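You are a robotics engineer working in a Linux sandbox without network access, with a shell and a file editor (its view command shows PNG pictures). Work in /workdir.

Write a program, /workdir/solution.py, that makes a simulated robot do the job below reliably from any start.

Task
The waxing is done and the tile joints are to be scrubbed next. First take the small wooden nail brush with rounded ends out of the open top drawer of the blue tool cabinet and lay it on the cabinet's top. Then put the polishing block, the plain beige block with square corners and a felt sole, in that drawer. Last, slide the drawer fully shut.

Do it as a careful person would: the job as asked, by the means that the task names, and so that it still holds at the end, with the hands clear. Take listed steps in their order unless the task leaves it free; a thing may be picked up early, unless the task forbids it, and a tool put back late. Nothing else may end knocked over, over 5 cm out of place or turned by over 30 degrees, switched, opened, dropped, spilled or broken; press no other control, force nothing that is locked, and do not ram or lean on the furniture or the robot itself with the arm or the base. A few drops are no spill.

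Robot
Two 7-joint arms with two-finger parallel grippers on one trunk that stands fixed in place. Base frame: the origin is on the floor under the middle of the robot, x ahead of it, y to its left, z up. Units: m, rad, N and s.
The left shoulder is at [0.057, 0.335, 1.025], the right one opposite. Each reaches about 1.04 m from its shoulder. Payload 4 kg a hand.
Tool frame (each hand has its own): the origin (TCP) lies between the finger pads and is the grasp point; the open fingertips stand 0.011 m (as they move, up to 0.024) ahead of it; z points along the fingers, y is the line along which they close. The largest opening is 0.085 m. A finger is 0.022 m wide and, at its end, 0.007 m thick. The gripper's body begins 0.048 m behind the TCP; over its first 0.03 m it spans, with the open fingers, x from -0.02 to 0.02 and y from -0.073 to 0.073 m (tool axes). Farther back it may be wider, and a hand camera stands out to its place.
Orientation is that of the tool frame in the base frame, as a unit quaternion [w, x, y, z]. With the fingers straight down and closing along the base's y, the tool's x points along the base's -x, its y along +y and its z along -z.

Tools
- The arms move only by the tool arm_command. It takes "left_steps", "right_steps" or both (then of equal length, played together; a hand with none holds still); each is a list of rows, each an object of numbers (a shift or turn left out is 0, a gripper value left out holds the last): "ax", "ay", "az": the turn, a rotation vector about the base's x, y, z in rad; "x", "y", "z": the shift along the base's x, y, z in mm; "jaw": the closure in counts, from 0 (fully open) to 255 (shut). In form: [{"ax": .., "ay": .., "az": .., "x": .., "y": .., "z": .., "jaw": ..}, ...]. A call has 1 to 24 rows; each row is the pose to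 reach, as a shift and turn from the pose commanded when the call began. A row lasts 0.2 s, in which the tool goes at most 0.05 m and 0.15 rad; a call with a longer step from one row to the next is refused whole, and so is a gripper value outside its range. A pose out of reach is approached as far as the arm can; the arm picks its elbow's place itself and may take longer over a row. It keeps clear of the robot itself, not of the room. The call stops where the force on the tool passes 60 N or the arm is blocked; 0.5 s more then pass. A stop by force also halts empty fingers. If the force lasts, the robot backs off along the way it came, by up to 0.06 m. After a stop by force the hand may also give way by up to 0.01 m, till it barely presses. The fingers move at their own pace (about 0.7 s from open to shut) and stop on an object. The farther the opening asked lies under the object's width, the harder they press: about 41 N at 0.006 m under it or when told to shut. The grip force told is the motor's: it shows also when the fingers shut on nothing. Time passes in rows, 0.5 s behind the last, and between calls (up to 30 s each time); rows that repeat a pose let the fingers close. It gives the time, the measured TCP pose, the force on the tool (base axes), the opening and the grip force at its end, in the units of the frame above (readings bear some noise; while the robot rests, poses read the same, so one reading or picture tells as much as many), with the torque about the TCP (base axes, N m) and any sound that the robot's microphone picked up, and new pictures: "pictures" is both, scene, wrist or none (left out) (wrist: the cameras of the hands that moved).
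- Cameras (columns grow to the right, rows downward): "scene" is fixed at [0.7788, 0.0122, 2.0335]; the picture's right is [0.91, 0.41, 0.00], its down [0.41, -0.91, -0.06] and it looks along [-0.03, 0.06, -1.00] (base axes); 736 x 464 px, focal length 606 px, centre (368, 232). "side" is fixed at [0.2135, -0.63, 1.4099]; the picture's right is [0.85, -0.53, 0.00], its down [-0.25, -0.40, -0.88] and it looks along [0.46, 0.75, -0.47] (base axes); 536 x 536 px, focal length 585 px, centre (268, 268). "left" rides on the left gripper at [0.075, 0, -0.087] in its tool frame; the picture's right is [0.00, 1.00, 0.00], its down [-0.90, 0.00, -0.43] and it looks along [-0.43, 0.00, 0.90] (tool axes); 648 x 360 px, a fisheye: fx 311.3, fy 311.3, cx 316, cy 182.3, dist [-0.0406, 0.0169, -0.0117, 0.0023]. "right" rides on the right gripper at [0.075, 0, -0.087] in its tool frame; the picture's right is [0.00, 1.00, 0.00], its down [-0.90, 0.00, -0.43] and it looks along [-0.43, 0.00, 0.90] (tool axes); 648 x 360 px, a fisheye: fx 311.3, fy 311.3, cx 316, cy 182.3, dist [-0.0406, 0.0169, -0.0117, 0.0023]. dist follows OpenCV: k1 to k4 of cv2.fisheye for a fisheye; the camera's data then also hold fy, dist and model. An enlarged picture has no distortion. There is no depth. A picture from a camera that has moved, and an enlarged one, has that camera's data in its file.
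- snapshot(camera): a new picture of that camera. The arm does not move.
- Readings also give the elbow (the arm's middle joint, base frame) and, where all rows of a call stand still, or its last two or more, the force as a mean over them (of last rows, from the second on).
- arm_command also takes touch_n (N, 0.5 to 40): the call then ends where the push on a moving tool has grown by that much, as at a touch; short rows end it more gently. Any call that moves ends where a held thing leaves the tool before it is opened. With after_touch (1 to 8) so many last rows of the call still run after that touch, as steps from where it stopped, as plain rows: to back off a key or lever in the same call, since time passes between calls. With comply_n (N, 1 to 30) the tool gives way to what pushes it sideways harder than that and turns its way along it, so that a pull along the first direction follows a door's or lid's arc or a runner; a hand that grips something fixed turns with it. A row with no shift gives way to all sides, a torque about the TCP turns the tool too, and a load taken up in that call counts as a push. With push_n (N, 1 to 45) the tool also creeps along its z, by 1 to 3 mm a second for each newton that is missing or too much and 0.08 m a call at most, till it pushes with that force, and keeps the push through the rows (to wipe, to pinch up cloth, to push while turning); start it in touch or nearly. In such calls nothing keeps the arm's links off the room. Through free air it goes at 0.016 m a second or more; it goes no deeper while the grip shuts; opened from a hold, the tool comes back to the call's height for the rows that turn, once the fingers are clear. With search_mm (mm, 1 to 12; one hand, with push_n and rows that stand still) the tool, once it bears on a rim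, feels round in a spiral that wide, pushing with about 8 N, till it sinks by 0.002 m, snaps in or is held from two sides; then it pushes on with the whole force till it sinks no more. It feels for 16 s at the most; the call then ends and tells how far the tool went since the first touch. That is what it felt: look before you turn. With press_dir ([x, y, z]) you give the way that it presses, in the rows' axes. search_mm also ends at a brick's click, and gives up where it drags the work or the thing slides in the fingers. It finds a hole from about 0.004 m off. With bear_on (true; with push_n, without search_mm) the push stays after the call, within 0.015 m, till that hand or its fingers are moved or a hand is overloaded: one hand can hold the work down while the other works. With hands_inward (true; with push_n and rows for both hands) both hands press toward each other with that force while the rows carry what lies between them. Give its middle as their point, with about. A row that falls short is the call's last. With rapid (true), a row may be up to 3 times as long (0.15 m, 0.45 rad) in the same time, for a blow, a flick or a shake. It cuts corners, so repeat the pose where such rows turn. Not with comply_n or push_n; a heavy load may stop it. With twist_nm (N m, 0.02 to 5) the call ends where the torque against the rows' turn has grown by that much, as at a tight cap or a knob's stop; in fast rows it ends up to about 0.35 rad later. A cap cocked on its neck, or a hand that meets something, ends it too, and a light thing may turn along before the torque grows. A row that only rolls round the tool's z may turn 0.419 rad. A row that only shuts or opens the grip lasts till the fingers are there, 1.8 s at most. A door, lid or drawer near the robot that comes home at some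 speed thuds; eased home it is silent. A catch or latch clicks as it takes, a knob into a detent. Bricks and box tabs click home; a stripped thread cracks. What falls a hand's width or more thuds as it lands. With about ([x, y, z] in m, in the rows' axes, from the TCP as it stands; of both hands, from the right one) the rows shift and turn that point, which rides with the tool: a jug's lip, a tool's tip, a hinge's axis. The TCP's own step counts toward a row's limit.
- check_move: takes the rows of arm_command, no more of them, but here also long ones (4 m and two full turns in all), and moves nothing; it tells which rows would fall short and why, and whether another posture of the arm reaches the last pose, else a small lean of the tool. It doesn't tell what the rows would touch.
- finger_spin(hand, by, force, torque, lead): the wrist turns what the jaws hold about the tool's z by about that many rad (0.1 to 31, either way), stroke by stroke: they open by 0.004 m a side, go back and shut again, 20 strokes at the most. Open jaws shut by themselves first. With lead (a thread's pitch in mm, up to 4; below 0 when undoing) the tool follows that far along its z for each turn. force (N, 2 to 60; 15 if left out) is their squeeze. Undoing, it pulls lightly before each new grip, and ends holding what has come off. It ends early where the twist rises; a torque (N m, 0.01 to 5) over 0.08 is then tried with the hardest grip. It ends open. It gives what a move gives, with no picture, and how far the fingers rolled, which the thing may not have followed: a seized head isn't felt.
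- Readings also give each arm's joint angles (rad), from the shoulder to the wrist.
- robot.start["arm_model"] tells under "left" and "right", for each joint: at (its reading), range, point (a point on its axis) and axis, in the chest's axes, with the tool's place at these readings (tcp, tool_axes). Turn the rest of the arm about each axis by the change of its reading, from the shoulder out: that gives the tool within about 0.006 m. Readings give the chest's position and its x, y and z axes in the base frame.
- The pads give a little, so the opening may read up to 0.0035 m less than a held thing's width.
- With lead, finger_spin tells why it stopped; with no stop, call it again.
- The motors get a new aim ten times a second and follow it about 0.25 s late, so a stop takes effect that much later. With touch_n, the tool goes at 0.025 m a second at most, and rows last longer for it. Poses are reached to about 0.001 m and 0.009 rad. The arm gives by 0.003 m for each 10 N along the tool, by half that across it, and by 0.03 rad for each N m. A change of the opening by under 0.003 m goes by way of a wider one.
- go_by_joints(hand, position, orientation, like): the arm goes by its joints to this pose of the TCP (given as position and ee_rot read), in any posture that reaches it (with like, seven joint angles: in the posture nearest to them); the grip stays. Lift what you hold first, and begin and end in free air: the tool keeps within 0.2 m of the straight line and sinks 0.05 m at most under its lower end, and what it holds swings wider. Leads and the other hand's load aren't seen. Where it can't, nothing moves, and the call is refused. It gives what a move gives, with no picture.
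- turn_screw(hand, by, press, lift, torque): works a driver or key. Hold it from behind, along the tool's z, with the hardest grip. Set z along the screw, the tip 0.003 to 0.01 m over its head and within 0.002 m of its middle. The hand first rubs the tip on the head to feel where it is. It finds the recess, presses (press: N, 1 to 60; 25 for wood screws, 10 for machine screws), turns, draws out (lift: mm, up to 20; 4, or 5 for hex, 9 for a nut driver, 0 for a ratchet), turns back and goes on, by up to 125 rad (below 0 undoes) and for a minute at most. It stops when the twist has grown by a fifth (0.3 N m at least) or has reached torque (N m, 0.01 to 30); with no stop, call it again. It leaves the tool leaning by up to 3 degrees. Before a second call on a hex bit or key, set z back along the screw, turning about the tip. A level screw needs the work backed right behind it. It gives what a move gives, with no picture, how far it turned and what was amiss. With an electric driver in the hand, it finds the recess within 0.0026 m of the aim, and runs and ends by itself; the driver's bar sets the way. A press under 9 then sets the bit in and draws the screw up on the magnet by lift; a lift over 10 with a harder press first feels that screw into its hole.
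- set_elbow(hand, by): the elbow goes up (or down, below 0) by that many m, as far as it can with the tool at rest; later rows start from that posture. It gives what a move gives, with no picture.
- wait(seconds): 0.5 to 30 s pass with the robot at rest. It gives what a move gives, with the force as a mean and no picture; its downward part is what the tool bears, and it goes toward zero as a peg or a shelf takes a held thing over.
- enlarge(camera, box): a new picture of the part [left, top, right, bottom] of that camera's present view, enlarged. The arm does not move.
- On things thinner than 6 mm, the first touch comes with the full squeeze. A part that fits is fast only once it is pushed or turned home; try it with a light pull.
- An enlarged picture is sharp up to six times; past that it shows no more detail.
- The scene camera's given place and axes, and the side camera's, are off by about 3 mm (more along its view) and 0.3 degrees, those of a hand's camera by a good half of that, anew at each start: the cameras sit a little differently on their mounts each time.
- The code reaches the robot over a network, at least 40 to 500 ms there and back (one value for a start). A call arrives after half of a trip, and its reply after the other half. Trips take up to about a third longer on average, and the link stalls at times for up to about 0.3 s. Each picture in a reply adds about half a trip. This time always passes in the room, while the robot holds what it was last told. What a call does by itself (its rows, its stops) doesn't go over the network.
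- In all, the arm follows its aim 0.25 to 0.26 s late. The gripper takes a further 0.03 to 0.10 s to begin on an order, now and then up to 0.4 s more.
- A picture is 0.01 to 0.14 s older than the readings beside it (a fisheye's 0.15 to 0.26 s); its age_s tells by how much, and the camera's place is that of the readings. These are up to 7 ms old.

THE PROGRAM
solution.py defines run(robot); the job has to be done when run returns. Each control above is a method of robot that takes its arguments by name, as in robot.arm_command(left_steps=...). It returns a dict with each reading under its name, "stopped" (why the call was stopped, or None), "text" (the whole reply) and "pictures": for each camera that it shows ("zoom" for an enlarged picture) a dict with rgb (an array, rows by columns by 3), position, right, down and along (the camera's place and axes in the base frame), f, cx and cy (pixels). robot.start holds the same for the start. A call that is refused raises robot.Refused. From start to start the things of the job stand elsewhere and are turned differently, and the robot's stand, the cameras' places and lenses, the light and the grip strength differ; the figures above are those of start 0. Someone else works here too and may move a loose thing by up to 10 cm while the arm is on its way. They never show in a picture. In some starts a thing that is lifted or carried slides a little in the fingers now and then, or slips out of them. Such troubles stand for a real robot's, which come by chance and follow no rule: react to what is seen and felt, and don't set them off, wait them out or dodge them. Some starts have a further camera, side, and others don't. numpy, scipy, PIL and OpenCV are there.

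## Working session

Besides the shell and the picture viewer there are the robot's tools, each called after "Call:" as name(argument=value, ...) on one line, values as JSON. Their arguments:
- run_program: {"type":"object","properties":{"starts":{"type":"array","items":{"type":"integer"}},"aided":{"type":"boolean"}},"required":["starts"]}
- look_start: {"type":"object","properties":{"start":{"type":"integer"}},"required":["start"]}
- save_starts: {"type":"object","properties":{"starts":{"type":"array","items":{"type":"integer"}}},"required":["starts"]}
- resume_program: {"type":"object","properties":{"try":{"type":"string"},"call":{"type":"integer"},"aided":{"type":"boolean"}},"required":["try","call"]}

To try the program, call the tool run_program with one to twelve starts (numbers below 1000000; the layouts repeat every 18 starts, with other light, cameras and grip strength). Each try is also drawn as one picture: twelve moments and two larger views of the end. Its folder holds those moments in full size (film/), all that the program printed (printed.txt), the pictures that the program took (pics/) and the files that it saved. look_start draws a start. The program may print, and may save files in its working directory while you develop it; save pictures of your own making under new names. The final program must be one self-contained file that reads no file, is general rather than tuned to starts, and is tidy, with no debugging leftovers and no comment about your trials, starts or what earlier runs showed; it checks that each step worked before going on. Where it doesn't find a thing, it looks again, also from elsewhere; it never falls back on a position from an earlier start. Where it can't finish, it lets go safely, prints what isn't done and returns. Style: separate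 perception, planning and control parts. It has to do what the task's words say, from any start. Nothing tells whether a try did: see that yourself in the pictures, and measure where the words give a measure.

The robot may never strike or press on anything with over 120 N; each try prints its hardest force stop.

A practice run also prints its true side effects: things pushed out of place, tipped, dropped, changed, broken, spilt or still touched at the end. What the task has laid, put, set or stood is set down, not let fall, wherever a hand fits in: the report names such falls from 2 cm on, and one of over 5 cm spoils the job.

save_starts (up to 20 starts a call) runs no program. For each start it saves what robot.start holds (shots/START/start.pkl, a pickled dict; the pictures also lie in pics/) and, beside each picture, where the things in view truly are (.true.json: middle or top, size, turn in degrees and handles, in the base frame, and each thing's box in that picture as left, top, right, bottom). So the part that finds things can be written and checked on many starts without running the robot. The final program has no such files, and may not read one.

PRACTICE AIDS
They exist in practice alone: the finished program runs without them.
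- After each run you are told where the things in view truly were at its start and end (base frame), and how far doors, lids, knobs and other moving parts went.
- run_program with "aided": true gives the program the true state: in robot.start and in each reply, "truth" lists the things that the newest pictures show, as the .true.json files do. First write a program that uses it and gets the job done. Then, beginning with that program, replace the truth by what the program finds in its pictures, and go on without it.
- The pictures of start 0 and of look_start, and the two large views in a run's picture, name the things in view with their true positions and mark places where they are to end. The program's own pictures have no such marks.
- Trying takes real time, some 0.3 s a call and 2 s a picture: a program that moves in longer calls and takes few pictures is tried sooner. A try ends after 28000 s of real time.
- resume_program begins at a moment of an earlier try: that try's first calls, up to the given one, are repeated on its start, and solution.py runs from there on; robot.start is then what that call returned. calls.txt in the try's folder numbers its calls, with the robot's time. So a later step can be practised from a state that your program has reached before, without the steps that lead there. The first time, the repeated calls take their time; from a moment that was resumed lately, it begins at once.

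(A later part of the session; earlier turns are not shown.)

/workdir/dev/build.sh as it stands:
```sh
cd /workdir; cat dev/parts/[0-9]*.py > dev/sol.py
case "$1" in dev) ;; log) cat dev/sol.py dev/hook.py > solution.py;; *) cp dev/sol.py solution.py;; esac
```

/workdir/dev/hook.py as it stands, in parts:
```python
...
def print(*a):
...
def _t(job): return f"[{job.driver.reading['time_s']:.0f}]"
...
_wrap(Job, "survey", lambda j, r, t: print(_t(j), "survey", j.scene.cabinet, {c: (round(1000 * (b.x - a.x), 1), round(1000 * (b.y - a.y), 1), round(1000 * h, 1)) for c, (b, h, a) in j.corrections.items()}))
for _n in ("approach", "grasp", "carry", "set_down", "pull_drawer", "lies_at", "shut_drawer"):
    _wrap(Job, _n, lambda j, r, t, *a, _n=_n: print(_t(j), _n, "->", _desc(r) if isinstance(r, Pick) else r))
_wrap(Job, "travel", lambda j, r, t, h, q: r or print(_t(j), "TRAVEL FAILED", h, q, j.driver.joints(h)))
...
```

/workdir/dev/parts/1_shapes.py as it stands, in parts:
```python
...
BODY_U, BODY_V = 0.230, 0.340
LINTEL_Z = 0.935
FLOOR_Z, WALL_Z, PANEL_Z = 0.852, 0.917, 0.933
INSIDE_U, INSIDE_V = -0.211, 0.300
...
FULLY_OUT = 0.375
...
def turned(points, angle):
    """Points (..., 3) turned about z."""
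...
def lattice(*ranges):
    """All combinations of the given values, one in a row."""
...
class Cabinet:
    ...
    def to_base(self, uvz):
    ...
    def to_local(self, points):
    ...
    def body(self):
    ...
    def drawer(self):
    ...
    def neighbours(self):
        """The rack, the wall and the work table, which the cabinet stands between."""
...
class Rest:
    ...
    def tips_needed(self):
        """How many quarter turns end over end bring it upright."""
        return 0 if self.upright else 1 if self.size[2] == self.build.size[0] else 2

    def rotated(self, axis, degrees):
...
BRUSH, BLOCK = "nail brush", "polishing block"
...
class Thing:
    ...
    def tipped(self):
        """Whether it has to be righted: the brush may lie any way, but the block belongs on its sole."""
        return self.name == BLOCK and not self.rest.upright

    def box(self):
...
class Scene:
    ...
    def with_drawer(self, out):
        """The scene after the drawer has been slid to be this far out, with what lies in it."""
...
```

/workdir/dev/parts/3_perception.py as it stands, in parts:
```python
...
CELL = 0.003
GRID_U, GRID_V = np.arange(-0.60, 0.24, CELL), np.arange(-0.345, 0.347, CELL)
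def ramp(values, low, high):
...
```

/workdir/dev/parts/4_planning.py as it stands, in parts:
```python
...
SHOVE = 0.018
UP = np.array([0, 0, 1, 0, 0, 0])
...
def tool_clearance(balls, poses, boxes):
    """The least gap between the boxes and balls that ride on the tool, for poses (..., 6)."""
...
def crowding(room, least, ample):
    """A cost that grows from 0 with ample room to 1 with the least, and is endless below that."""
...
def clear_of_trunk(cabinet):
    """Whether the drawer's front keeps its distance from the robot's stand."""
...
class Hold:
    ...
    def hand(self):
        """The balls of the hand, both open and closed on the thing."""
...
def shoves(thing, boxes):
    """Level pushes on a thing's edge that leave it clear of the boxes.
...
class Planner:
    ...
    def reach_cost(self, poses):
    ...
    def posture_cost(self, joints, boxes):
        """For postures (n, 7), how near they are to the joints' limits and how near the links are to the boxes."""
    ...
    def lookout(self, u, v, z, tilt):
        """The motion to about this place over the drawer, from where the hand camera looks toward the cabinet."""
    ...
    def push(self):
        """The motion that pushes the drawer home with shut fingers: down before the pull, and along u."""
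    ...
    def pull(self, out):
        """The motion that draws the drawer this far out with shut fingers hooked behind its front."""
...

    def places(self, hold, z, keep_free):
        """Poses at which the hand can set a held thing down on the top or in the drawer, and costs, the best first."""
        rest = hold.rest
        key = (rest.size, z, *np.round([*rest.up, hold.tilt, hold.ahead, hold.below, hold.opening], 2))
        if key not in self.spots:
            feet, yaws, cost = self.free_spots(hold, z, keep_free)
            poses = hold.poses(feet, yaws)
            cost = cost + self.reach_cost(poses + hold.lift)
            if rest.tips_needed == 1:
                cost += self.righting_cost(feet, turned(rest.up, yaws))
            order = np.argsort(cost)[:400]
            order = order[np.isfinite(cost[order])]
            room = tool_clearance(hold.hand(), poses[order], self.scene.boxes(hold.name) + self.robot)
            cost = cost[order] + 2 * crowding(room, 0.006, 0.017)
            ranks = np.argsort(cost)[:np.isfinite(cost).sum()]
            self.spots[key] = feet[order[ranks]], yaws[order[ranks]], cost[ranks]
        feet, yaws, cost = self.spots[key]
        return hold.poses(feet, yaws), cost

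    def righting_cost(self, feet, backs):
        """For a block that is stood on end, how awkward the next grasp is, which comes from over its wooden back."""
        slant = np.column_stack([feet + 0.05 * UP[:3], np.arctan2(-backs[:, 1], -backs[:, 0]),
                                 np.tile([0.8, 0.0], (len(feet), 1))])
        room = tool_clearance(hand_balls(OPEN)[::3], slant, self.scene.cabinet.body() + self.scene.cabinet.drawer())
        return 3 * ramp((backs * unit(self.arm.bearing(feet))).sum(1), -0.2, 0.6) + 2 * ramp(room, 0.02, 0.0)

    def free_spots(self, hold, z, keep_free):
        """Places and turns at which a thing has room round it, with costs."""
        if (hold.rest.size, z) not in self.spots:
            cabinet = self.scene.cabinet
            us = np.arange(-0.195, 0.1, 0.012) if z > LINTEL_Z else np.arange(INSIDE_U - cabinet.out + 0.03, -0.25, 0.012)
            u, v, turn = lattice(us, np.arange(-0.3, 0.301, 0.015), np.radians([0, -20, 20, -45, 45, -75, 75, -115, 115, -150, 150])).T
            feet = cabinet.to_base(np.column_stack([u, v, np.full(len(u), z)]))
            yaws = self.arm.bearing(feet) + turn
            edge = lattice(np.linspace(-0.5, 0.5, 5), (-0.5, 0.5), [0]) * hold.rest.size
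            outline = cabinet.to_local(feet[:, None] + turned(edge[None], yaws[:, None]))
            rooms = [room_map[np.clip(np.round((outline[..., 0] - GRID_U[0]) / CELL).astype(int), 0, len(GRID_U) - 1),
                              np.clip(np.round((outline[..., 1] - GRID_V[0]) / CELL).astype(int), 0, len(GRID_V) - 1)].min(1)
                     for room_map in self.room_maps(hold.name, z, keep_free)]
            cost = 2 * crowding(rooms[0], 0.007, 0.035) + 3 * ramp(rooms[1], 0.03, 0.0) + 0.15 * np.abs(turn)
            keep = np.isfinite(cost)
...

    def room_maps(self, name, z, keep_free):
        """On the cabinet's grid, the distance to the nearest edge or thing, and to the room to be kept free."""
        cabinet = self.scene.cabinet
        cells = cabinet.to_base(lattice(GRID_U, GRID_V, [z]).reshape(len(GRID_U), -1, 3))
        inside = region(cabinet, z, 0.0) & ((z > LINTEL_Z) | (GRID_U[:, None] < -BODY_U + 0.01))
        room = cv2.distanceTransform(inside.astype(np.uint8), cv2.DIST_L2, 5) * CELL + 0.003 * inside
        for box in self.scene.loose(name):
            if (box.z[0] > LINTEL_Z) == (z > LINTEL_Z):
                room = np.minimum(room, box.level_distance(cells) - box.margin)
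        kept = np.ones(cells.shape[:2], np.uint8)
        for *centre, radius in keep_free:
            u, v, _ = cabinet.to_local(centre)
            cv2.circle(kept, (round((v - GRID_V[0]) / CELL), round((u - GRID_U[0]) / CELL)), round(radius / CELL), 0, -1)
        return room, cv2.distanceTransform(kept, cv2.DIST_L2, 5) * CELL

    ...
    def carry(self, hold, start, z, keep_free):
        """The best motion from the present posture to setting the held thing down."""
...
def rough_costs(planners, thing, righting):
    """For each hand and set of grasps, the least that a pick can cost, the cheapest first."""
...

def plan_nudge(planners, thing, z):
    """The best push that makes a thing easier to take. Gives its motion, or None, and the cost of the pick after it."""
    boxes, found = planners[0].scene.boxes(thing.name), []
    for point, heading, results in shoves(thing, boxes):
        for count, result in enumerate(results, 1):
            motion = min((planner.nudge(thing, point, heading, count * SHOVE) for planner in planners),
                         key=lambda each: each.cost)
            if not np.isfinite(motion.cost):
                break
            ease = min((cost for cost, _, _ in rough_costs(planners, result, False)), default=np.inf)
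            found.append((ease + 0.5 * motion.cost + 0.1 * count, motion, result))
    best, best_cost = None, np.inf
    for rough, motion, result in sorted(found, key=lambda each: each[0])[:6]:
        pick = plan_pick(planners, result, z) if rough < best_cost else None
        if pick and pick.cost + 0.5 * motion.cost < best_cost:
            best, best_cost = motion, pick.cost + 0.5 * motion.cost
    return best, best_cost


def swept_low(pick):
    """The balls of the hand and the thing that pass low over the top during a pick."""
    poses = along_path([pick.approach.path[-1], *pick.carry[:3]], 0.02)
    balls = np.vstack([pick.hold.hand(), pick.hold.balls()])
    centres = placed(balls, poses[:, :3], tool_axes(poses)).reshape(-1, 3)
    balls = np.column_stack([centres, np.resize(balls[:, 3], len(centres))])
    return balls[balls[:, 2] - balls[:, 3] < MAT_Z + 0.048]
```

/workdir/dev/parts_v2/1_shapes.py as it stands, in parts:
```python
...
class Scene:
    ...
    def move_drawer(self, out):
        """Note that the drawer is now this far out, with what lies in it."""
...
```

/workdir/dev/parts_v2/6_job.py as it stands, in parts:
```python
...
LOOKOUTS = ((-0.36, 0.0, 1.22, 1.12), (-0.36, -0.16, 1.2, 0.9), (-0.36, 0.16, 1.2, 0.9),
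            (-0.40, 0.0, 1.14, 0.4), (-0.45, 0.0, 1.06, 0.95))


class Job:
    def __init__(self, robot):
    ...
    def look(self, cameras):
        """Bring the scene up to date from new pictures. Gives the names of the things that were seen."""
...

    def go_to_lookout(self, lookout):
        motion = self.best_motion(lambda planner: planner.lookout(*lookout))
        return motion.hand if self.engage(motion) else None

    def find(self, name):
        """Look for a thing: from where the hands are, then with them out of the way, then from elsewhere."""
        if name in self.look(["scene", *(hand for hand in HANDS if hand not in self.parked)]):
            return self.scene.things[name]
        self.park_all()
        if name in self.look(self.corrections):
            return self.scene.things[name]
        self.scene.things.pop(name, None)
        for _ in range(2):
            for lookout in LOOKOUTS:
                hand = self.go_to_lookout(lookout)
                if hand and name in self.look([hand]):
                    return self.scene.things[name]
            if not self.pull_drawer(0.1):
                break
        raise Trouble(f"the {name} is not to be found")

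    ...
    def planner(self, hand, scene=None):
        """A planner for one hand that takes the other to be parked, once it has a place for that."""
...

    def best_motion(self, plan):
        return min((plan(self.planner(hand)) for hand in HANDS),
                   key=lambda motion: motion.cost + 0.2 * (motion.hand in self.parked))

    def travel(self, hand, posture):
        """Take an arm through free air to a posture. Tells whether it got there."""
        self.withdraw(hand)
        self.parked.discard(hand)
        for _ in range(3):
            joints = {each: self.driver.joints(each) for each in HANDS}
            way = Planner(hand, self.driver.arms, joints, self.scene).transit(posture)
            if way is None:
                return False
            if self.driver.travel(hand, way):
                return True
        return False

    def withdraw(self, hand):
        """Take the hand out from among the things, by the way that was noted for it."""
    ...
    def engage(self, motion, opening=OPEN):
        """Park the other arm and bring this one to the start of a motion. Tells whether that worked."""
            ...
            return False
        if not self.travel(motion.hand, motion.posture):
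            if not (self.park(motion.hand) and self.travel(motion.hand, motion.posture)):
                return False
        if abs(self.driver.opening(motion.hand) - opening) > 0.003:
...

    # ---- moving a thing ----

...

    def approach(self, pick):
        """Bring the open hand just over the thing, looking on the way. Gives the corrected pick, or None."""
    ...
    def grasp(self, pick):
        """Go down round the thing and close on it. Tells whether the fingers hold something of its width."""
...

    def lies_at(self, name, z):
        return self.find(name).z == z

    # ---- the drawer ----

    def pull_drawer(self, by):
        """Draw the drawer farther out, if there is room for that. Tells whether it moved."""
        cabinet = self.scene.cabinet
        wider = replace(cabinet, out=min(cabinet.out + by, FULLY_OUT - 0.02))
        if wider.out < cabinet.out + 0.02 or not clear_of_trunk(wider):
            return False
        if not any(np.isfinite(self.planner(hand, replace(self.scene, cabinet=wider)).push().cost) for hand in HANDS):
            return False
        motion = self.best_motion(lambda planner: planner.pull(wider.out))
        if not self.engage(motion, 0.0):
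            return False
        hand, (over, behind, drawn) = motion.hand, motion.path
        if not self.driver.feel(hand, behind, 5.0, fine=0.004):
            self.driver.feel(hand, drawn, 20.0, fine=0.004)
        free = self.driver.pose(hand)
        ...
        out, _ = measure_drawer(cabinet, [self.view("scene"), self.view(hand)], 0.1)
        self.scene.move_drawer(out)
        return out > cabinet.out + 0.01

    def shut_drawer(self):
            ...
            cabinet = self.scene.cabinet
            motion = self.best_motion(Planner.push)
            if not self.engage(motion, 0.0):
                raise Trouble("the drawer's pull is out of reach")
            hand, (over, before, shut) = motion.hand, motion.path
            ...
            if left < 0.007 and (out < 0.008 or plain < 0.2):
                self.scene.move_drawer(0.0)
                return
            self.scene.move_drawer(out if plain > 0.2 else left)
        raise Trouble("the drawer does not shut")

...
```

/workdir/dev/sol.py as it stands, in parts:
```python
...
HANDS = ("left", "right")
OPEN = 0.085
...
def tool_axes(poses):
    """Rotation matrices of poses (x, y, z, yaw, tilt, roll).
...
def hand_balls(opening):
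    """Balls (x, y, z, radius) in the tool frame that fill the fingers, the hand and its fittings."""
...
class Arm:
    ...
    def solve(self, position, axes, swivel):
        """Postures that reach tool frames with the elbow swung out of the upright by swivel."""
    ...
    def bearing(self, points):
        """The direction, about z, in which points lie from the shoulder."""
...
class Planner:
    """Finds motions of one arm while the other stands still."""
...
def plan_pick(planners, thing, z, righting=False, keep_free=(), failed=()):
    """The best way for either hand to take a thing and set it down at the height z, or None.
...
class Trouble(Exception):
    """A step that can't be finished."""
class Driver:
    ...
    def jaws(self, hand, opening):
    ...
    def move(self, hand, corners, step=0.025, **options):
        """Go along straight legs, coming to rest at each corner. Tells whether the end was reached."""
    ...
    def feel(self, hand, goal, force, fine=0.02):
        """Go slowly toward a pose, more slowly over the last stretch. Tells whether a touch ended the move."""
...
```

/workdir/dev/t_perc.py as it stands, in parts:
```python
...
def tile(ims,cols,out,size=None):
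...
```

```bash
cd /workdir; python - <<'EOF'
p='dev/parts/4_planning.py'; s=open(p).read()
a=s.index('    def places(self, hold, z, keep_free):'); b=s.index('    def room_maps(')
new='''    def places(self, hold, z, keep_free):
        """Poses at which the hand can set a held thing down on the top or in the drawer, and costs, the best first."""
        lying = (z, *np.round([*hold.rest.size, *hold.rest.up], 3))
        key = (lying, *np.round([hold.tilt, hold.ahead, hold.below, hold.opening], 2))
        if lying not in self.spots:
            self.spots[lying] = self.free_spots(hold.rest, z, keep_free)
        if key not in self.spots:
            feet, yaws, cost = self.spots[lying]
            poses = hold.poses(feet, yaws)
            cost = cost + self.reach_cost(poses + hold.lift)
            order = np.argsort(cost)[:min(400, np.isfinite(cost).sum())]
            room = tool_clearance(hold.hand(), poses[order], self.scene.boxes(hold.name) + self.robot)
            cost = cost[order] + 2 * crowding(room, 0.006, 0.017)
            ranks = np.argsort(cost)[:np.isfinite(cost).sum()]
            self.spots[key] = feet[order[ranks]], yaws[order[ranks]], cost[ranks]
        feet, yaws, cost = self.spots[key]
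        return hold.poses(feet, yaws), cost

    def free_spots(self, rest, z, keep_free):
        """Places and turns at which a thing has room round it, with costs."""
        cabinet = self.scene.cabinet
        near, far = (-0.195, 0.1) if z > LINTEL_Z else (INSIDE_U - cabinet.out + 0.03, -0.25)
        u, v, turn = lattice(np.arange(near, far, 0.012), np.arange(-0.3, 0.301, 0.015),
                             np.radians([0, -20, 20, -45, 45, -75, 75, -115, 115, -150, 150])).T
        feet = cabinet.to_base(np.column_stack([u, v, np.full(len(u), z)]))
        yaws = self.arm.bearing(feet) + turn
        edge = lattice(np.linspace(-0.5, 0.5, 5), (-0.5, 0.5), [0]) * rest.size
        outline = cabinet.to_local(feet[:, None] + turned(edge[None], yaws[:, None]))
        cells = tuple(np.clip(np.round((outline[..., k] - grid[0]) / CELL).astype(int), 0, len(grid) - 1)
                      for k, grid in enumerate((GRID_U, GRID_V)))
        room, kept = (room_map[cells].min(1) for room_map in self.room_maps(rest.name, z, keep_free))
        cost = 2 * crowding(room, 0.007, 0.035) + 3 * ramp(kept, 0.03, 0.0) + 0.15 * np.abs(turn)
        feet, yaws, cost = (each[np.isfinite(cost)] for each in (feet, yaws, cost))
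        if rest.tips_needed == 1 and len(cost):
            cost += self.righting_cost(feet, turned(rest.up, yaws))
        return feet, yaws, cost

    def righting_cost(self, feet, backs):
        """For a block that is stood on end, how awkward the next grasp is, which slants in over its wooden back."""
        poses = np.column_stack([feet + 0.05 * UP[:3], np.arctan2(-backs[:, 1], -backs[:, 0]),
                                 np.tile([0.8, 0.0], (len(feet), 1))])
        boxes = self.scene.cabinet.body() + self.scene.cabinet.drawer() + self.scene.cabinet.neighbours()
        joints, miss = self.arm.solve(poses[:, :3], tool_axes(poses), np.zeros(len(poses)))
        cost = (self.posture_cost(joints, boxes) + self.reach_cost(poses) + np.where(miss < 0.001, 0, np.inf)
                + crowding(tool_clearance(hand_balls(OPEN)[::3], poses, boxes + self.robot), 0.005, 0.025))
        return np.minimum(cost, 3.0)

'''
s=s[:a]+new+s[b:]
open(p,'w').write(s)
EOF
sh dev/build.sh dev; export OMP_NUM_THREADS=1; cd dev; time python t_right.py 0 36
```

```text
0 r3 uv[-0.43 -0.24  0.85] -34: plain r2.3 t7 tip r0.9 t45 OK 11s
1 r2 uv[-0.02 -0.11  0.96] 58: tip r3.7 t60 tip l0.9 t-53 OK 11s
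2 r3 uv[-0.28 -0.21  0.85] -119: tip r1.9 t45 OK 2s
3 r3 uv[-0.28  0.01  0.85] 38: plain l0.6 t30 tip l1.1 t45 OK 9s
4 r2 uv[-0.24 -0.21  0.85] -116: NONE 1s
5 r2 uv[ 0.01 -0.11  0.96] -153: tip r2.4 t53 tip l0.9 t-53 OK 7s
6 r2 uv[-0.37 -0.08  0.85] 36: tip l1.6 t38 tip l0.7 t53 OK 6s
7 r3 uv[-0.14 -0.17  0.96] -49: plain l1.0 t45 tip r1.1 t-53 OK 11s
8 r2 uv[-0.11 -0.14  0.96] 128: tip l1.2 t45 tip l0.9 t-53 OK 8s
9 r2 uv[-0.32  0.1   0.85] -73: tip l0.7 t45 tip l0.9 t45 OK 6s
10 r3 uv[-0.27 -0.18  0.85] -109: tip l2.4 t45 OK 3s
11 r1 uv[-0.32 -0.24  0.85] 59: tip l2.1 t-45 tip r0.9 t45 OK 6s
12 r2 uv[-0.08 -0.17  0.96] 76: NONE 3s
13 r3 uv[-0.19 -0.06  0.96] -35: plain l0.6 t22 tip r0.8 t-53 OK 11s
14 r1 uv[-0.3   0.14  0.85] -103: tip l1.0 t53 tip l0.9 t53 OK 7s
15 r3 uv[-0.04 -0.16  0.96] 93: tip l2.4 t60 OK 12s
16 r2 uv[-0.42 -0.09  0.85] -111: tip l5.0 t-53 tip l1.0 t45 OK 6s
17 r2 uv[-0.33 -0.08  0.85] 176: plain r0.2 t0 plain r0.0 t7 plain r0.0 t7 plain r0.0 t7 plain r0.0 t7 78s
18 r3 uv[-0.07 -0.13  0.96] 113: tip l1.7 t53 OK 4s
19 r2 uv[-0.02 -0.11  0.96] 110: tip l2.2 t53 tip l1.0 t-53 OK 6s
20 r3 uv[-0.42 -0.01  0.85] 164: plain l0.4 t7 tip l1.1 t45 OK 8s
21 r2 uv[-0.3  -0.21  0.85] -107: tip l3.7 t-53 tip l1.1 t45 OK 12s
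22 r3 uv[-0.42  0.04  0.85] -176: plain l0.5 t15 tip r0.9 t53 OK 12s
23 r1 uv[-0.41 -0.2   0.85] -98: tip l3.2 t-53 tip r1.0 t53 OK 7s
24 r2 uv[-0.33 -0.02  0.85] -134: tip l1.5 t45 tip l0.9 t-53 OK 10s
25 r2 uv[-0.4  -0.08  0.85] 1: tip l3.9 t-30 tip r1.1 t-53 OK 9s
26 r3 uv[-0.43  0.07  0.85] -34: tip r3.0 t45 OK 7s
27 r1 uv[-0.42 -0.1   0.85] 13: tip l2.4 t-30 tip l1.2 t53 OK 13s
28 r2 uv[-0.18 -0.16  0.96] -8: tip l2.0 t45 tip r1.0 t-53 OK 12s
29 r3 uv[-0.34 -0.13  0.85] 52: tip l1.5 t45 OK 3s
30 r1 uv[-0.27 -0.1   0.85] 44: tip r1.2 t-53 tip l0.9 t53 OK 9s
31 r2 uv[-0.31 -0.04  0.85] -88: tip l1.3 t53 tip l1.0 t-53 OK 5s
32 r3 uv[-0.36 -0.1   0.85] -85: tip r1.1 t53 OK 3s
33 r3 uv[-0.26 -0.14  0.85] -169: tip l1.1 t53 OK 3s
34 r1 uv[-0.   -0.16  0.96] 97: tip l5.1 t-53 tip r0.9 t45 OK 6s
35 r1 uv[-0.25  0.18  0.85] 129: NONE 6s
real	2m49.060s
user	4m51.412s
sys	0m9.683s
```

```bash
cd /workdir/dev; export OMP_NUM_THREADS=1; cat >> t_r17.py <<'EOF'
print('----')
sc.things[S.BLOCK]=t; PL=[S.Planner(h,A,J,sc) for h in S.HANDS]
om=S.Planner.motion
def m(self,c,b):
    r=om(self,c,b); c=np.array(c)
    print('  motion',self.hand,round(r.cost,2),'grasp',c[3,:3],np.degrees(c[3,3:]).round(),'place',c[-1,:3],np.degrees(c[-1,3:]).round(), 'pick-only',om(self,list(c[:5]),b).cost,'place-only',om(self,list(c[-2:]),b).cost); return r
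S.Planner.motion=m
print(S.plan_pick(PL,t,S.FLOOR_Z,True))
EOF
python t_r17.py | cut -c1-220 | head -60
```

```text
Cabinet(x=np.float64(0.5), y=np.float64(-0.718), yaw=np.float64(4.71238898038469), out=0.25)
thing [ 0.42 -0.39  0.85] [-0.33 -0.08  0.85] up [ 0. -0. -1.] [np.float64(6.074082278183342e-17), np.float64(1.2179199043154913e-16)] [np.float64(0.804734161692552), np.float64(0.3656732704316503)]
    right 0.92 [30. 38. 45. 53.]
    left 0.99 [30. 38. 45. 53.]
    right 2.78 [-38. -30.]
    left 4.19 [-38. -30.]
r c0.2 yaw86 sk0 t0 r0 ah0 z26 o75 -> [-335.  -90.] yaw-9 h0.931 mc0.0
thing [ 0.41 -0.38  0.85] [-0.33 -0.09  0.85] up [-0. -0. -1.] [np.float64(1.0067425016922055e-16), np.float64(-9.747074118361918e-34)] [np.float64(0.7963826781139832), np.float64(0.3590467657562176)]
    left 0.35 [30. 38. 45. 53. 60.]
    right 0.35 [30. 38. 45. 53. 60.]
    right 0.35 [30. 38. 45. 53. 60.]
    right 0.51 [-53. -45. -38. -30.]
    right 0.51 [-53. -45. -38. -30.]
    left 0.56 [-53. -45. -38. -30.]
r c0.0 yaw-9 sk0 t7 r0 ah1 z27 o75 -> [-335.  -91.] yaw-9 h0.931 mc0.0
thing [ 0.41 -0.38  0.85] [-0.33 -0.09  0.85] up [-0. -0. -1.] [np.float64(1.0067425016922055e-16), np.float64(-9.747074118361918e-34)] [np.float64(0.7963826781139832), np.float64(0.3590467657562176)]
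    left 0.35 [30. 38. 45. 53. 60.]
    right 0.35 [30. 38. 45. 53. 60.]
    right 0.35 [30. 38. 45. 53. 60.]
    right 0.51 [-53. -45. -38. -30.]
    right 0.51 [-53. -45. -38. -30.]
    left 0.56 [-53. -45. -38. -30.]
r c0.0 yaw-9 sk0 t7 r0 ah1 z27 o75 -> [-335.  -91.] yaw-9 h0.931 mc0.0
----
  motion right inf grasp [ 0.42 -0.38  0.88] [-179.   53.    0.] place [ 0.55 -0.36  0.9 ] [ 16. -37.   0.] pick-only inf place-only inf
  motion right inf grasp [ 0.42 -0.38  0.88] [-169.   53.    0.] place [ 0.55 -0.36  0.9 ] [ 16. -37.   0.] pick-only inf place-only inf
  motion right inf grasp [ 0.42 -0.38  0.88] [-189.   53.    0.] place [ 0.55 -0.36  0.9 ] [ 16. -37.   0.] pick-only inf place-only inf
  motion right inf grasp [ 0.42 -0.38  0.88] [-169.   60.    0.] place [ 0.57 -0.36  0.9 ] [ 16. -30.   0.] pick-only inf place-only 0.8540225931952523
  motion right inf grasp [ 0.42 -0.38  0.88] [-169.   60.    0.] place [ 0.46 -0.37  0.9 ] [-156.  -30.    0.] pick-only inf place-only 0.127329032683141
  motion right inf grasp [ 0.42 -0.38  0.88] [-179.   60.    0.] place [ 0.57 -0.36  0.9 ] [ 16. -30.   0.] pick-only inf place-only 0.8540225931952523
  motion right inf grasp [ 0.42 -0.38  0.88] [-179.   60.    0.] place [ 0.46 -0.37  0.9 ] [-156.  -30.    0.] pick-only inf place-only 0.127329032683141
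  motion right inf grasp [ 0.42 -0.38  0.88] [-179.   53.    9.] place [ 0.56 -0.36  0.9 ] [ 16. -37.   0.] pick-only inf place-only inf
  motion right inf grasp [ 0.42 -0.38  0.88] [-169.   53.    9.] place [ 0.56 -0.36  0.9 ] [ 16. -37.   0.] pick-only inf place-only inf
  motion right inf grasp [ 0.42 -0.38  0.88] [171.  53.   9.] place [ 0.56 -0.36  0.9 ] [ 16. -37.   0.] pick-only inf place-only inf
  motion right inf grasp [ 0.42 -0.39  0.88] [-179.   53.   -9.] place [ 0.56 -0.36  0.9 ] [ 16. -37.   0.] pick-only inf place-only inf
  motion right inf grasp [ 0.42 -0.39  0.88] [-169.   53.   -9.] place [ 0.56 -0.36  0.9 ] [ 16. -37.   0.] pick-only inf place-only inf
  motion right inf grasp [ 0.43 -0.39  0.88] [-159.   53.    0.] place [ 0.55 -0.36  0.91] [ 16. -37.   0.] pick-only inf place-only inf
  motion right inf grasp [ 0.43 -0.39  0.88] [-159.   53.    0.] place [ 0.43 -0.37  0.91] [-156.  -37.    0.] pick-only inf place-only 0.97784184953456
  motion right inf grasp [ 0.42 -0.38  0.88] [-179.   60.    9.] place [ 0.57 -0.36  0.9 ] [ 16. -30.   0.] pick-only inf place-only 0.9890122974599279
  motion right inf grasp [ 0.42 -0.38  0.88] [-179.   60.    9.] place [ 0.46 -0.38  0.9 ] [-156.  -30.    0.] pick-only inf place-only 0.15900474804864867
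  motion right inf grasp [ 0.42 -0.38  0.88] [161.  53.   9.] place [ 0.56 -0.36  0.9 ] [ 16. -37.   0.] pick-only inf place-only inf
  motion right inf grasp [ 0.43 -0.38  0.88] [-169.   60.    9.] place [ 0.57 -0.38  0.91] [-25. -30.   0.] pick-only inf place-only 0.9980593832946923
  motion right inf grasp [ 0.43 -0.38  0.88] [-169.   60.    9.] place [ 0.46 -0.38  0.91] [-156.  -30.    0.] pick-only inf place-only 0.0930509909354309
  motion right inf grasp [ 0.42 -0.38  0.88] [-159.   60.    0.] place [ 0.57 -0.36  0.9 ] [ 16. -30.   0.] pick-only inf place-only 0.8540225931952523
  motion right inf grasp [ 0.42 -0.38  0.88] [-159.   60.    0.] place [ 0.46 -0.37  0.9 ] [-156.  -30.    0.] pick-only inf place-only 0.127329032683141
  motion right inf grasp [ 0.42 -0.39  0.88] [-169.   60.   -9.] place [ 0.57 -0.36  0.9 ] [ 16. -30.   0.] pick-only inf place-only 0.9890122974599279
  motion right inf grasp [ 0.42 -0.39  0.88] [-169.   60.   -9.] place [ 0.46 -0.38  0.9 ] [-156.  -30.    0.] pick-only inf place-only 0.15900474804864867
  motion right inf grasp [ 0.42 -0.39  0.88] [-159.   53.   -9.] place [ 0.56 -0.36  0.9 ] [ 16. -37.   0.] pick-only inf place-only inf
  motion right inf grasp [ 0.43 -0.38  0.88] [-159.   53.    9.] place [ 0.56 -0.36  0.91] [ 16. -37.   0.] pick-only inf place-only inf
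  motion right inf grasp [ 0.43 -0.38  0.88] [-159.   53.    9.] place [ 0.43 -0.38  0.91] [-156.  -37.    0.] pick-only inf place-only 1.0520568082126924
  motion right inf grasp [ 0.42 -0.39  0.88] [-189.   53.   -9.] place [ 0.56 -0.36  0.9 ] [ 16. -37.   0.] pick-only inf place-only inf
  motion right inf grasp [ 0.42 -0.39  0.88] [-159.   60.   -9.] place [ 0.57 -0.36  0.9 ] [ 16. -30.   0.] pick-only inf place-only 0.9890122974599279
  motion right inf grasp [ 0.42 -0.39  0.88] [-159.   60.   -9.] place [ 0.46 -0.38  0.9 ] [-156.  -30.    0.] pick-only inf place-only 0.15900474804864867
  motion right inf grasp [ 0.43 -0.38  0.88] [-159.   60.    9.] place [ 0.57 -0.38  0.91] [-25. -30.   0.] pick-only inf place-only 0.9980593832946923
  motion right inf grasp [ 0.43 -0.38  0.88] [-159.   60.    9.] place [ 0.46 -0.38  0.91] [-156.  -30.    0.] pick-only inf place-only 0.0930509909354309
  motion right inf grasp [ 0.42 -0.38  0.88] [-179.   53.   18.] place [ 0.55 -0.37  0.9 ] [ 15. -37.   0.] pick-only inf place-only inf
  motion right inf grasp [ 0.42 -0.38  0.88] [171.  53.  18.] place [ 0.55 -0.37  0.9 ] [ 15. -37.   0.] pick-only inf place-only inf
  motion right inf grasp [ 0.42 -0.38  0.88] [-169.   53.   18.] place [ 0.55 -0.37  0.9 ] [ 15. -37.   0.] pick-only inf place-only inf
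  motion right inf grasp [ 0.42 -0.38  0.88] [161.  53.  18.] place [ 0.55 -0.37  0.9 ] [ 15. -37.   0.] pick-only inf place-only inf
  motion right inf grasp [ 0.42 -0.39  0.88] [-169.   53.  -18.] place [ 0.55 -0.37  0.9 ] [ 15. -37.   0.] pick-only inf place-only inf
```

```bash
cd /workdir; python - <<'EOF'
p='dev/parts/4_planning.py'; s=open(p).read()
s=s.replace('''        if rest.tips_needed == 1 and len(cost):
            cost += self.righting_cost(feet, turned(rest.up, yaws))
''','''        if rest.tips_needed and len(cost):
            cost += self.righting_cost(rest, feet, yaws)
''')
a=s.index('    def righting_cost('); b=s.index('        boxes = self.scene.cabinet.body() + self.scene.cabinet.drawer() + self.scene.cabinet.neighbours()')
s=s[:a]+'''    def righting_cost(self, rest, feet, yaws):
        """How awkward it is to go on righting a block from these places.

        The next grasp slants in along it, or from over its wooden back if it stands on end.
        """
        headings = yaws + (np.arctan2(-rest.up[1], -rest.up[0]) if rest.tips_needed == 1 else 0.0)
        poses = np.column_stack([feet + 0.65 * rest.size[2] * UP[:3], headings, np.tile([0.8, 0.0], (len(feet), 1))])
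'''+s[b:]
s=s.replace('''        boxes = self.scene.cabinet.body() + self.scene.cabinet.drawer() + self.scene.cabinet.neighbours()
        joints, miss''','''        boxes = replace(self.scene, things={}).boxes()
        joints, miss''')
s=s.replace("crowding(tool_clearance(hand_balls(OPEN)[::3], poses, boxes + self.robot), 0.005, 0.025))","crowding(tool_clearance(hand_balls(OPEN)[::3], poses, boxes + self.robot), 0.002, 0.02))")
open(p,'w').write(s)

p='dev/parts/1_shapes.py'; s=open(p).read()
s=s.replace('''        """How many quarter turns end over end bring it upright."""
        return 0 if self.upright else 1 if self.size[2] == self.build.size[0] else 2
''','''        """How many quarter turns end over end it needs: the brush may lie any way, the block belongs on its sole."""
        return 0 if self.upright or self.name == BRUSH else 1 if self.size[2] == self.build.size[0] else 2
''')
s=s.replace('''        """Whether it has to be righted: the brush may lie any way, but the block belongs on its sole."""
        return self.name == BLOCK and not self.rest.upright
''','''        return self.rest.tips_needed > 0
''')
open(p,'w').write(s)

p='dev/parts/6_job.py'; s=open(p).read()

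a=s.index('    def go_to_lookout('); b=s.index('    def find(self')
s=s[:a]+'''    def go_to_lookout(self, lookout):
        motion = self.engage_best(lambda planner: planner.lookout(*lookout))
        return motion and motion.hand

'''+s[b:]
s=s.replace('''            if not self.pull_drawer(0.1):
                break
''','''            if not any(self.pull_drawer(out) for out in self.wider_openings()[-1:]):
                break
''')
a=s.index('    def best_motion('); b=s.index('    def travel(self')
s=s[:a]+'''    def planners(self, scene=None):
        return [self.planner(hand, scene) for hand in HANDS]

'''+s[b:]
a=s.index('    # ---- moving a thing ----'); b=s.index('    def approach(self')
s=s[:a]+'''    def engage_best(self, plan, opening=OPEN):
        """Bring the hand that is better placed for a planned motion to its start. Gives the motion, or None."""
        motions = sorted(map(plan, self.planners()), key=lambda each: each.cost + 0.2 * (each.hand in self.parked))
        return next((motion for motion in motions if self.engage(motion, opening)), None)

    # ---- moving a thing ----

    def plan(self, scene, name, z):
        """The best pick of a thing, and the room on the top that the block's pick will need afterwards."""
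        thing, block, keep_free = scene.things[name], scene.things.get(BLOCK), ()
        if name == BRUSH and block:
            later = plan_pick(self.planners(scene), block, FLOOR_Z)
            keep_free = swept_low(later) if later else ()
        pick = plan_pick(self.planners(scene), thing, z, True, keep_free, self.failed) if thing.tipped else None
        return pick or plan_pick(self.planners(scene), thing, z, False, keep_free, self.failed), keep_free

    def transfer(self, name, z):
        """Move a thing to the top or into the drawer, till it has been set down and is seen to lie there properly."""
        was_set_down = False
        for _ in range(ATTEMPTS):
            thing = self.find(name)
            there = thing.z == z and not thing.tipped
            if there and was_set_down:
                return
            pick, keep_free = self.plan(self.scene, name, z)
            cost = pick.cost if pick else np.inf
            if cost > AWKWARD and (self.make_room(thing, z, cost) or self.nudge(thing, z, cost)):
                continue
            if pick is None:
                if there:
                    return
                raise Trouble(f"there is no safe way to take the {name}")
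            pick = self.approach(pick)
            was_set_down = bool(pick) and self.grasp(pick) and self.carry(pick, z, keep_free)
        raise Trouble(f"the {name} could not be moved")

    def make_room(self, thing, z, cost):
        """Draw the drawer farther out if a thing in it is then much easier to take. Tells whether that was done."""
        outs = self.wider_openings() if thing.z < LINTEL_Z else []
        picks = [self.plan(self.scene.with_drawer(out), thing.name, z)[0] for out in outs]
        costs = [pick.cost + 5 * (out - outs[0]) if pick else np.inf for pick, out in zip(picks, outs)]
        if outs and min(costs) < cost - 1:
            return self.pull_drawer(outs[np.argmin(costs)])
        under_top = self.scene.cabinet.to_local(thing.foot)[0] > -BODY_U - 0.06
        return bool(outs) and under_top and np.isinf(cost) and self.pull_drawer(outs[-1])

    def nudge(self, thing, z, cost):
        """Push a thing a little with the shut fingers if it is then much easier to take. Tells whether that was tried."""
        motion, cost_after = plan_nudge(self.planners(), thing, z, cost - 2.5)
        if motion is None or not self.engage(motion, 0.0):
            return False
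        hand, (standoff, over, start, end) = motion.hand, motion.path
        seen = self.look(["scene", hand]).get(thing.name)
        if seen and np.linalg.norm(seen.foot - thing.foot) < 0.005:
            self.way_back[hand] = [standoff]
            if self.driver.move(hand, [over]):
                self.way_back[hand] = [over, standoff]
                if not self.driver.feel(hand, start, 4.0, fine=0.008):
                    self.driver.feel(hand, end, 6.0, fine=0.06)
                    self.way_back[hand] = [start, over, standoff]
            self.withdraw(hand)
        self.driver.jaws(hand, OPEN)
        return True

'''+s[b:]
a=s.index('    def lies_at('); b=s.index('        hand, (over, behind, drawn)')
s=s[:a]+'''    # ---- the drawer ----

    def wider_openings(self):
        """How much farther out the drawer can be, and still be clear of the robot and be pushed home again."""
        scenes = [self.scene.with_drawer(out) for out in self.scene.cabinet.out + np.array([0.035, 0.07, 0.105])]
        return [scene.cabinet.out for scene in scenes
                if scene.cabinet.out < FULLY_OUT - 0.012 and clear_of_trunk(scene.cabinet)
                and any(np.isfinite(planner.push().cost) for planner in self.planners(scene))]

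    def pull_drawer(self, out):
        """Draw the drawer out that far. Tells whether it moved."""
        cabinet = self.scene.cabinet
        motion = self.engage_best(lambda planner: planner.pull(out), 0.0)
        if motion is None:
            return False
'''+s[b:]
s=s.replace("        self.scene.move_drawer(out)\n","        self.scene = self.scene.with_drawer(out)\n")
s=s.replace('''            motion = self.best_motion(Planner.push)
            if not self.engage(motion, 0.0):
''','''            motion = self.engage_best(Planner.push, 0.0)
            if motion is None:
''')
s=s.replace("                self.scene.move_drawer(0.0)\n","                self.scene = self.scene.with_drawer(0.0)\n")
s=s.replace("            self.scene.move_drawer(out if plain > 0.2 else left)\n","            self.scene = self.scene.with_drawer(out if plain > 0.2 else left)\n")
s=s.replace('''            (-0.40, 0.0, 1.14, 0.4), (-0.45, 0.0, 1.06, 0.95))
''','''            (-0.40, 0.0, 1.14, 0.4), (-0.45, 0.0, 1.06, 0.95))
ATTEMPTS = 16
AWKWARD = 3.5
''')
s=s.replace("motion, cost_after = plan_nudge(self.planners(), thing, z, cost - 2.5)","motion = plan_nudge(self.planners(), thing, z, cost - 2.5)")
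open(p,'w').write(s)

p='dev/parts/4_planning.py'; s=open(p).read()
a=s.index('def plan_nudge('); b=s.index('def swept_low(')
s=s[:a]+'''def plan_nudge(planners, thing, z, bound):
    """The motion of the best push after which a thing's pick costs less than the bound, or None."""
    boxes, found = planners[0].scene.boxes(thing.name), []
    for point, heading, results in shoves(thing, boxes):
        for count, result in enumerate(results, 1):
            motion = min((planner.nudge(thing, point, heading, count * SHOVE) for planner in planners),
                         key=lambda each: each.cost)
            if not np.isfinite(motion.cost):
                break
            ease = min((cost for cost, _, _ in rough_costs(planners, result, False)), default=np.inf)
            found.append((ease + 0.5 * motion.cost + 0.1 * count, motion, result))
    best = None
    for rough, motion, result in sorted(found, key=lambda each: each[0])[:6]:
        pick = plan_pick(planners, result, z) if rough < bound else None
        if pick and pick.cost + 0.5 * motion.cost < bound:
            best, bound = motion, pick.cost + 0.5 * motion.cost
    return best


'''+s[b:]
open(p,'w').write(s)

p='dev/hook.py'; s=open(p).read()
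s=s.replace('("approach", "grasp", "carry", "set_down", "pull_drawer", "lies_at", "shut_drawer")','("approach", "grasp", "carry", "set_down", "pull_drawer", "make_room", "nudge", "shut_drawer")')
s=s.replace('print(_t(j), _n, "->",','print(_t(j), _n, f"{t:.0f}s ->",')
open(p,'w').write(s)
EOF
sh dev/build.sh dev; export OMP_NUM_THREADS=1; cd dev; (python t_right.py 17 18; python t_right.py 35 36) & python t_plan.py | grep -v park | grep -v look | paste - - - | cut -c1-230; wait
```

```text
17 r2 uv[-0.33 -0.08  0.85] 176: plain r0.5 t0 tip r2.8 t60 tip r1.6 t-53 OK 20s
35 r1 uv[-0.25  0.18  0.85] 129: NONE 5s
0	   block r c2.2 yaw45 sk-30 t38 r-9 ah5 z31 o85 -> [-303. -197.] yaw23 h1.045 mc0.3 1.3s True	   brush l c1.3 yaw-17 sk0 t15 r0 ah15 z41 o61 -> [-162.  284.] yaw4 h1.027 mc0.0 1.6s True
1	   block r c2.4 yaw34 sk-30 t53 r0 ah6 z36 o85 -> [-304. -109.] yaw34 h1.048 mc0.6 1.1s True	   brush l c0.8 yaw-48 sk-10 t30 r0 ah4 z29 o71 -> [-161.  -71.] yaw-65 h1.023 mc0.0 1.7s True
2	   block l c1.4 yaw139 sk10 t-53 r0 ah-6 z38 o85 -> [-323.  -24.] yaw91 h1.034 mc0.1 2.4s True	   brush r c2.5 yaw131 sk-20 t53 r0 ah6 z26 o71 -> [-152.   71.] yaw34 h0.983 mc1.0 2.3s True
3	   block l c0.4 yaw-6 sk-10 t38 r0 ah5 z27 o85 -> [-303. -163.] yaw-30 h1.039 mc0.0 1.4s True	   brush l c1.9 yaw62 sk-20 t53 r-9 ah20 z29 o71 -> [-163.  -33.] yaw-37 h1.042 mc0.1 4.2s True
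4	   block l c0.9 yaw2 sk0 t38 r0 ah5 z38 o75 -> [-303.  -58.] yaw-28 h1.050 mc0.0 1.5s True	   brush r c1.7 yaw87 sk-0 t53 r0 ah6 z26 o61 -> [  -9. -150.] yaw-2 h1.034 mc0.2 4.4s True
5	   block r c2.2 yaw32 sk-20 t53 r0 ah6 z36 o85 -> [-304.  -93.] yaw32 h1.043 mc0.5 1.0s True	   brush l c0.8 yaw-121 sk10 t22 r0 ah3 z29 o71 -> [-138.  255.] yaw2 h1.041 mc0.1 2.4s True
6	   block l c3.1 yaw-16 sk-20 t53 r-9 ah27 z29 o75 -> [-316.  -99.] yaw-50 h1.043 mc0.3 1.9s True	   brush l c3.6 yaw-136 sk-10 t22 r9 ah28 z33 o71 -> [-163.  269.] yaw3 h1.045 mc1.0 6.3s True
7	   block r c2.7 yaw61 sk10 t30 r-18 ah4 z35 o85 -> [-302.  -92.] yaw30 h1.050 mc0.0 1.1s True	   brush l c0.6 yaw8 sk0 t38 r0 ah5 z29 o61 -> [-140.  -58.] yaw-21 h1.041 mc0.0 1.2s True
8	   block r c1.2 yaw47 sk-20 t30 r-9 ah4 z32 o85 -> [-302.  -77.] yaw33 h1.029 mc0.1 1.1s True	   brush l c1.1 yaw-12 sk0 t22 r0 ah3 z29 o61 -> [-161.  122.] yaw-54 h1.041 mc0.0 2.8s True
9	   block l c1.7 yaw88 sk-10 t-53 r-9 ah-6 z49 o85 -> [-347.   21.] yaw92 h1.062 mc0.0 1.1s True	   brush r c1.9 yaw5 sk-0 t22 r0 ah3 z41 o61 -> [-150. -151.] yaw22 h1.017 mc0.1 10.2s True
10	   block r c1.4 yaw29 sk10 t15 r0 ah2 z38 o85 -> [-323.  -77.] yaw35 h1.050 mc0.1 3.0s True	   brush r c1.1 yaw68 sk10 t22 r0 ah3 z29 o61 -> [ -29. -137.] yaw9 h1.041 mc0.2 6.9s True
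11	   block l c1.9 yaw-27 sk-30 t45 r0 ah6 z37 o85 -> [-304. -222.] yaw-36 h1.067 mc0.1 1.4s True	   brush l c0.8 yaw48 sk-10 t22 r0 ah3 z29 o71 -> [-138.  255.] yaw6 h1.041 mc0.0 4.3s True
12	   block l c2.6 yaw126 sk30 t-53 r-9 ah-6 z49 o85 -> [-335. -114.] yaw87 h1.046 mc0.1 1.5s True	   brush l c2.6 yaw-80 sk-0 t45 r0 ah6 z28 o61 -> [-44. -58.] yaw-16 h1.041 mc0.1 2.5s True
13	   block l c1.9 yaw95 sk-10 t-53 r0 ah-6 z49 o85 -> [-380.   50.] yaw59 h1.061 mc0.3 1.4s True	   brush l c0.5 yaw-61 sk0 t38 r0 ah5 z29 o71 -> [-115. -163.] yaw-25 h1.041 mc0.0 2.2s True
14	   block r c1.6 yaw13 sk10 t60 r0 ah7 z24 o85 -> [-303.  -51.] yaw55 h1.036 mc0.5 3.8s True	   brush l c1.1 yaw-35 sk0 t38 r0 ah5 z40 o61 -> [-151. -163.] yaw-29 h1.052 mc0.0 1.6s True
15	   block l c1.4 yaw40 sk-10 t22 r-9 ah3 z32 o75 -> [-302. -103.] yaw12 h1.045 mc0.0 1.2s True	   brush l c0.5 yaw97 sk-0 t0 r0 ah0 z28 o61 -> [-135.  270.] yaw58 h1.041 mc0.0 1.9s True
16	   block l c3.5 yaw140 sk30 t-53 r-9 ah-6 z38 o85 -> [-368.   81.] yaw62 h1.036 mc0.5 1.9s True	   brush l c2.0 yaw-13 sk10 t38 r0 ah5 z29 o71 -> [-55. -12.] yaw-34 h1.007 mc0.0 2.7s True
17	   block r c3.3 yaw18 sk-10 t7 r-18 ah1 z35 o85 -> [-323. -136.] yaw-12 h1.050 mc0.4 4.8s True	   brush r c0.4 yaw-51 sk0 t30 r0 ah4 z29 o61 -> [-149.  -93.] yaw-34 h1.041 mc0.1 1.3s True
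```

```bash
cd /workdir; sh dev/build.sh log; python -c "import solution" && echo ok
```

```text
ok
```

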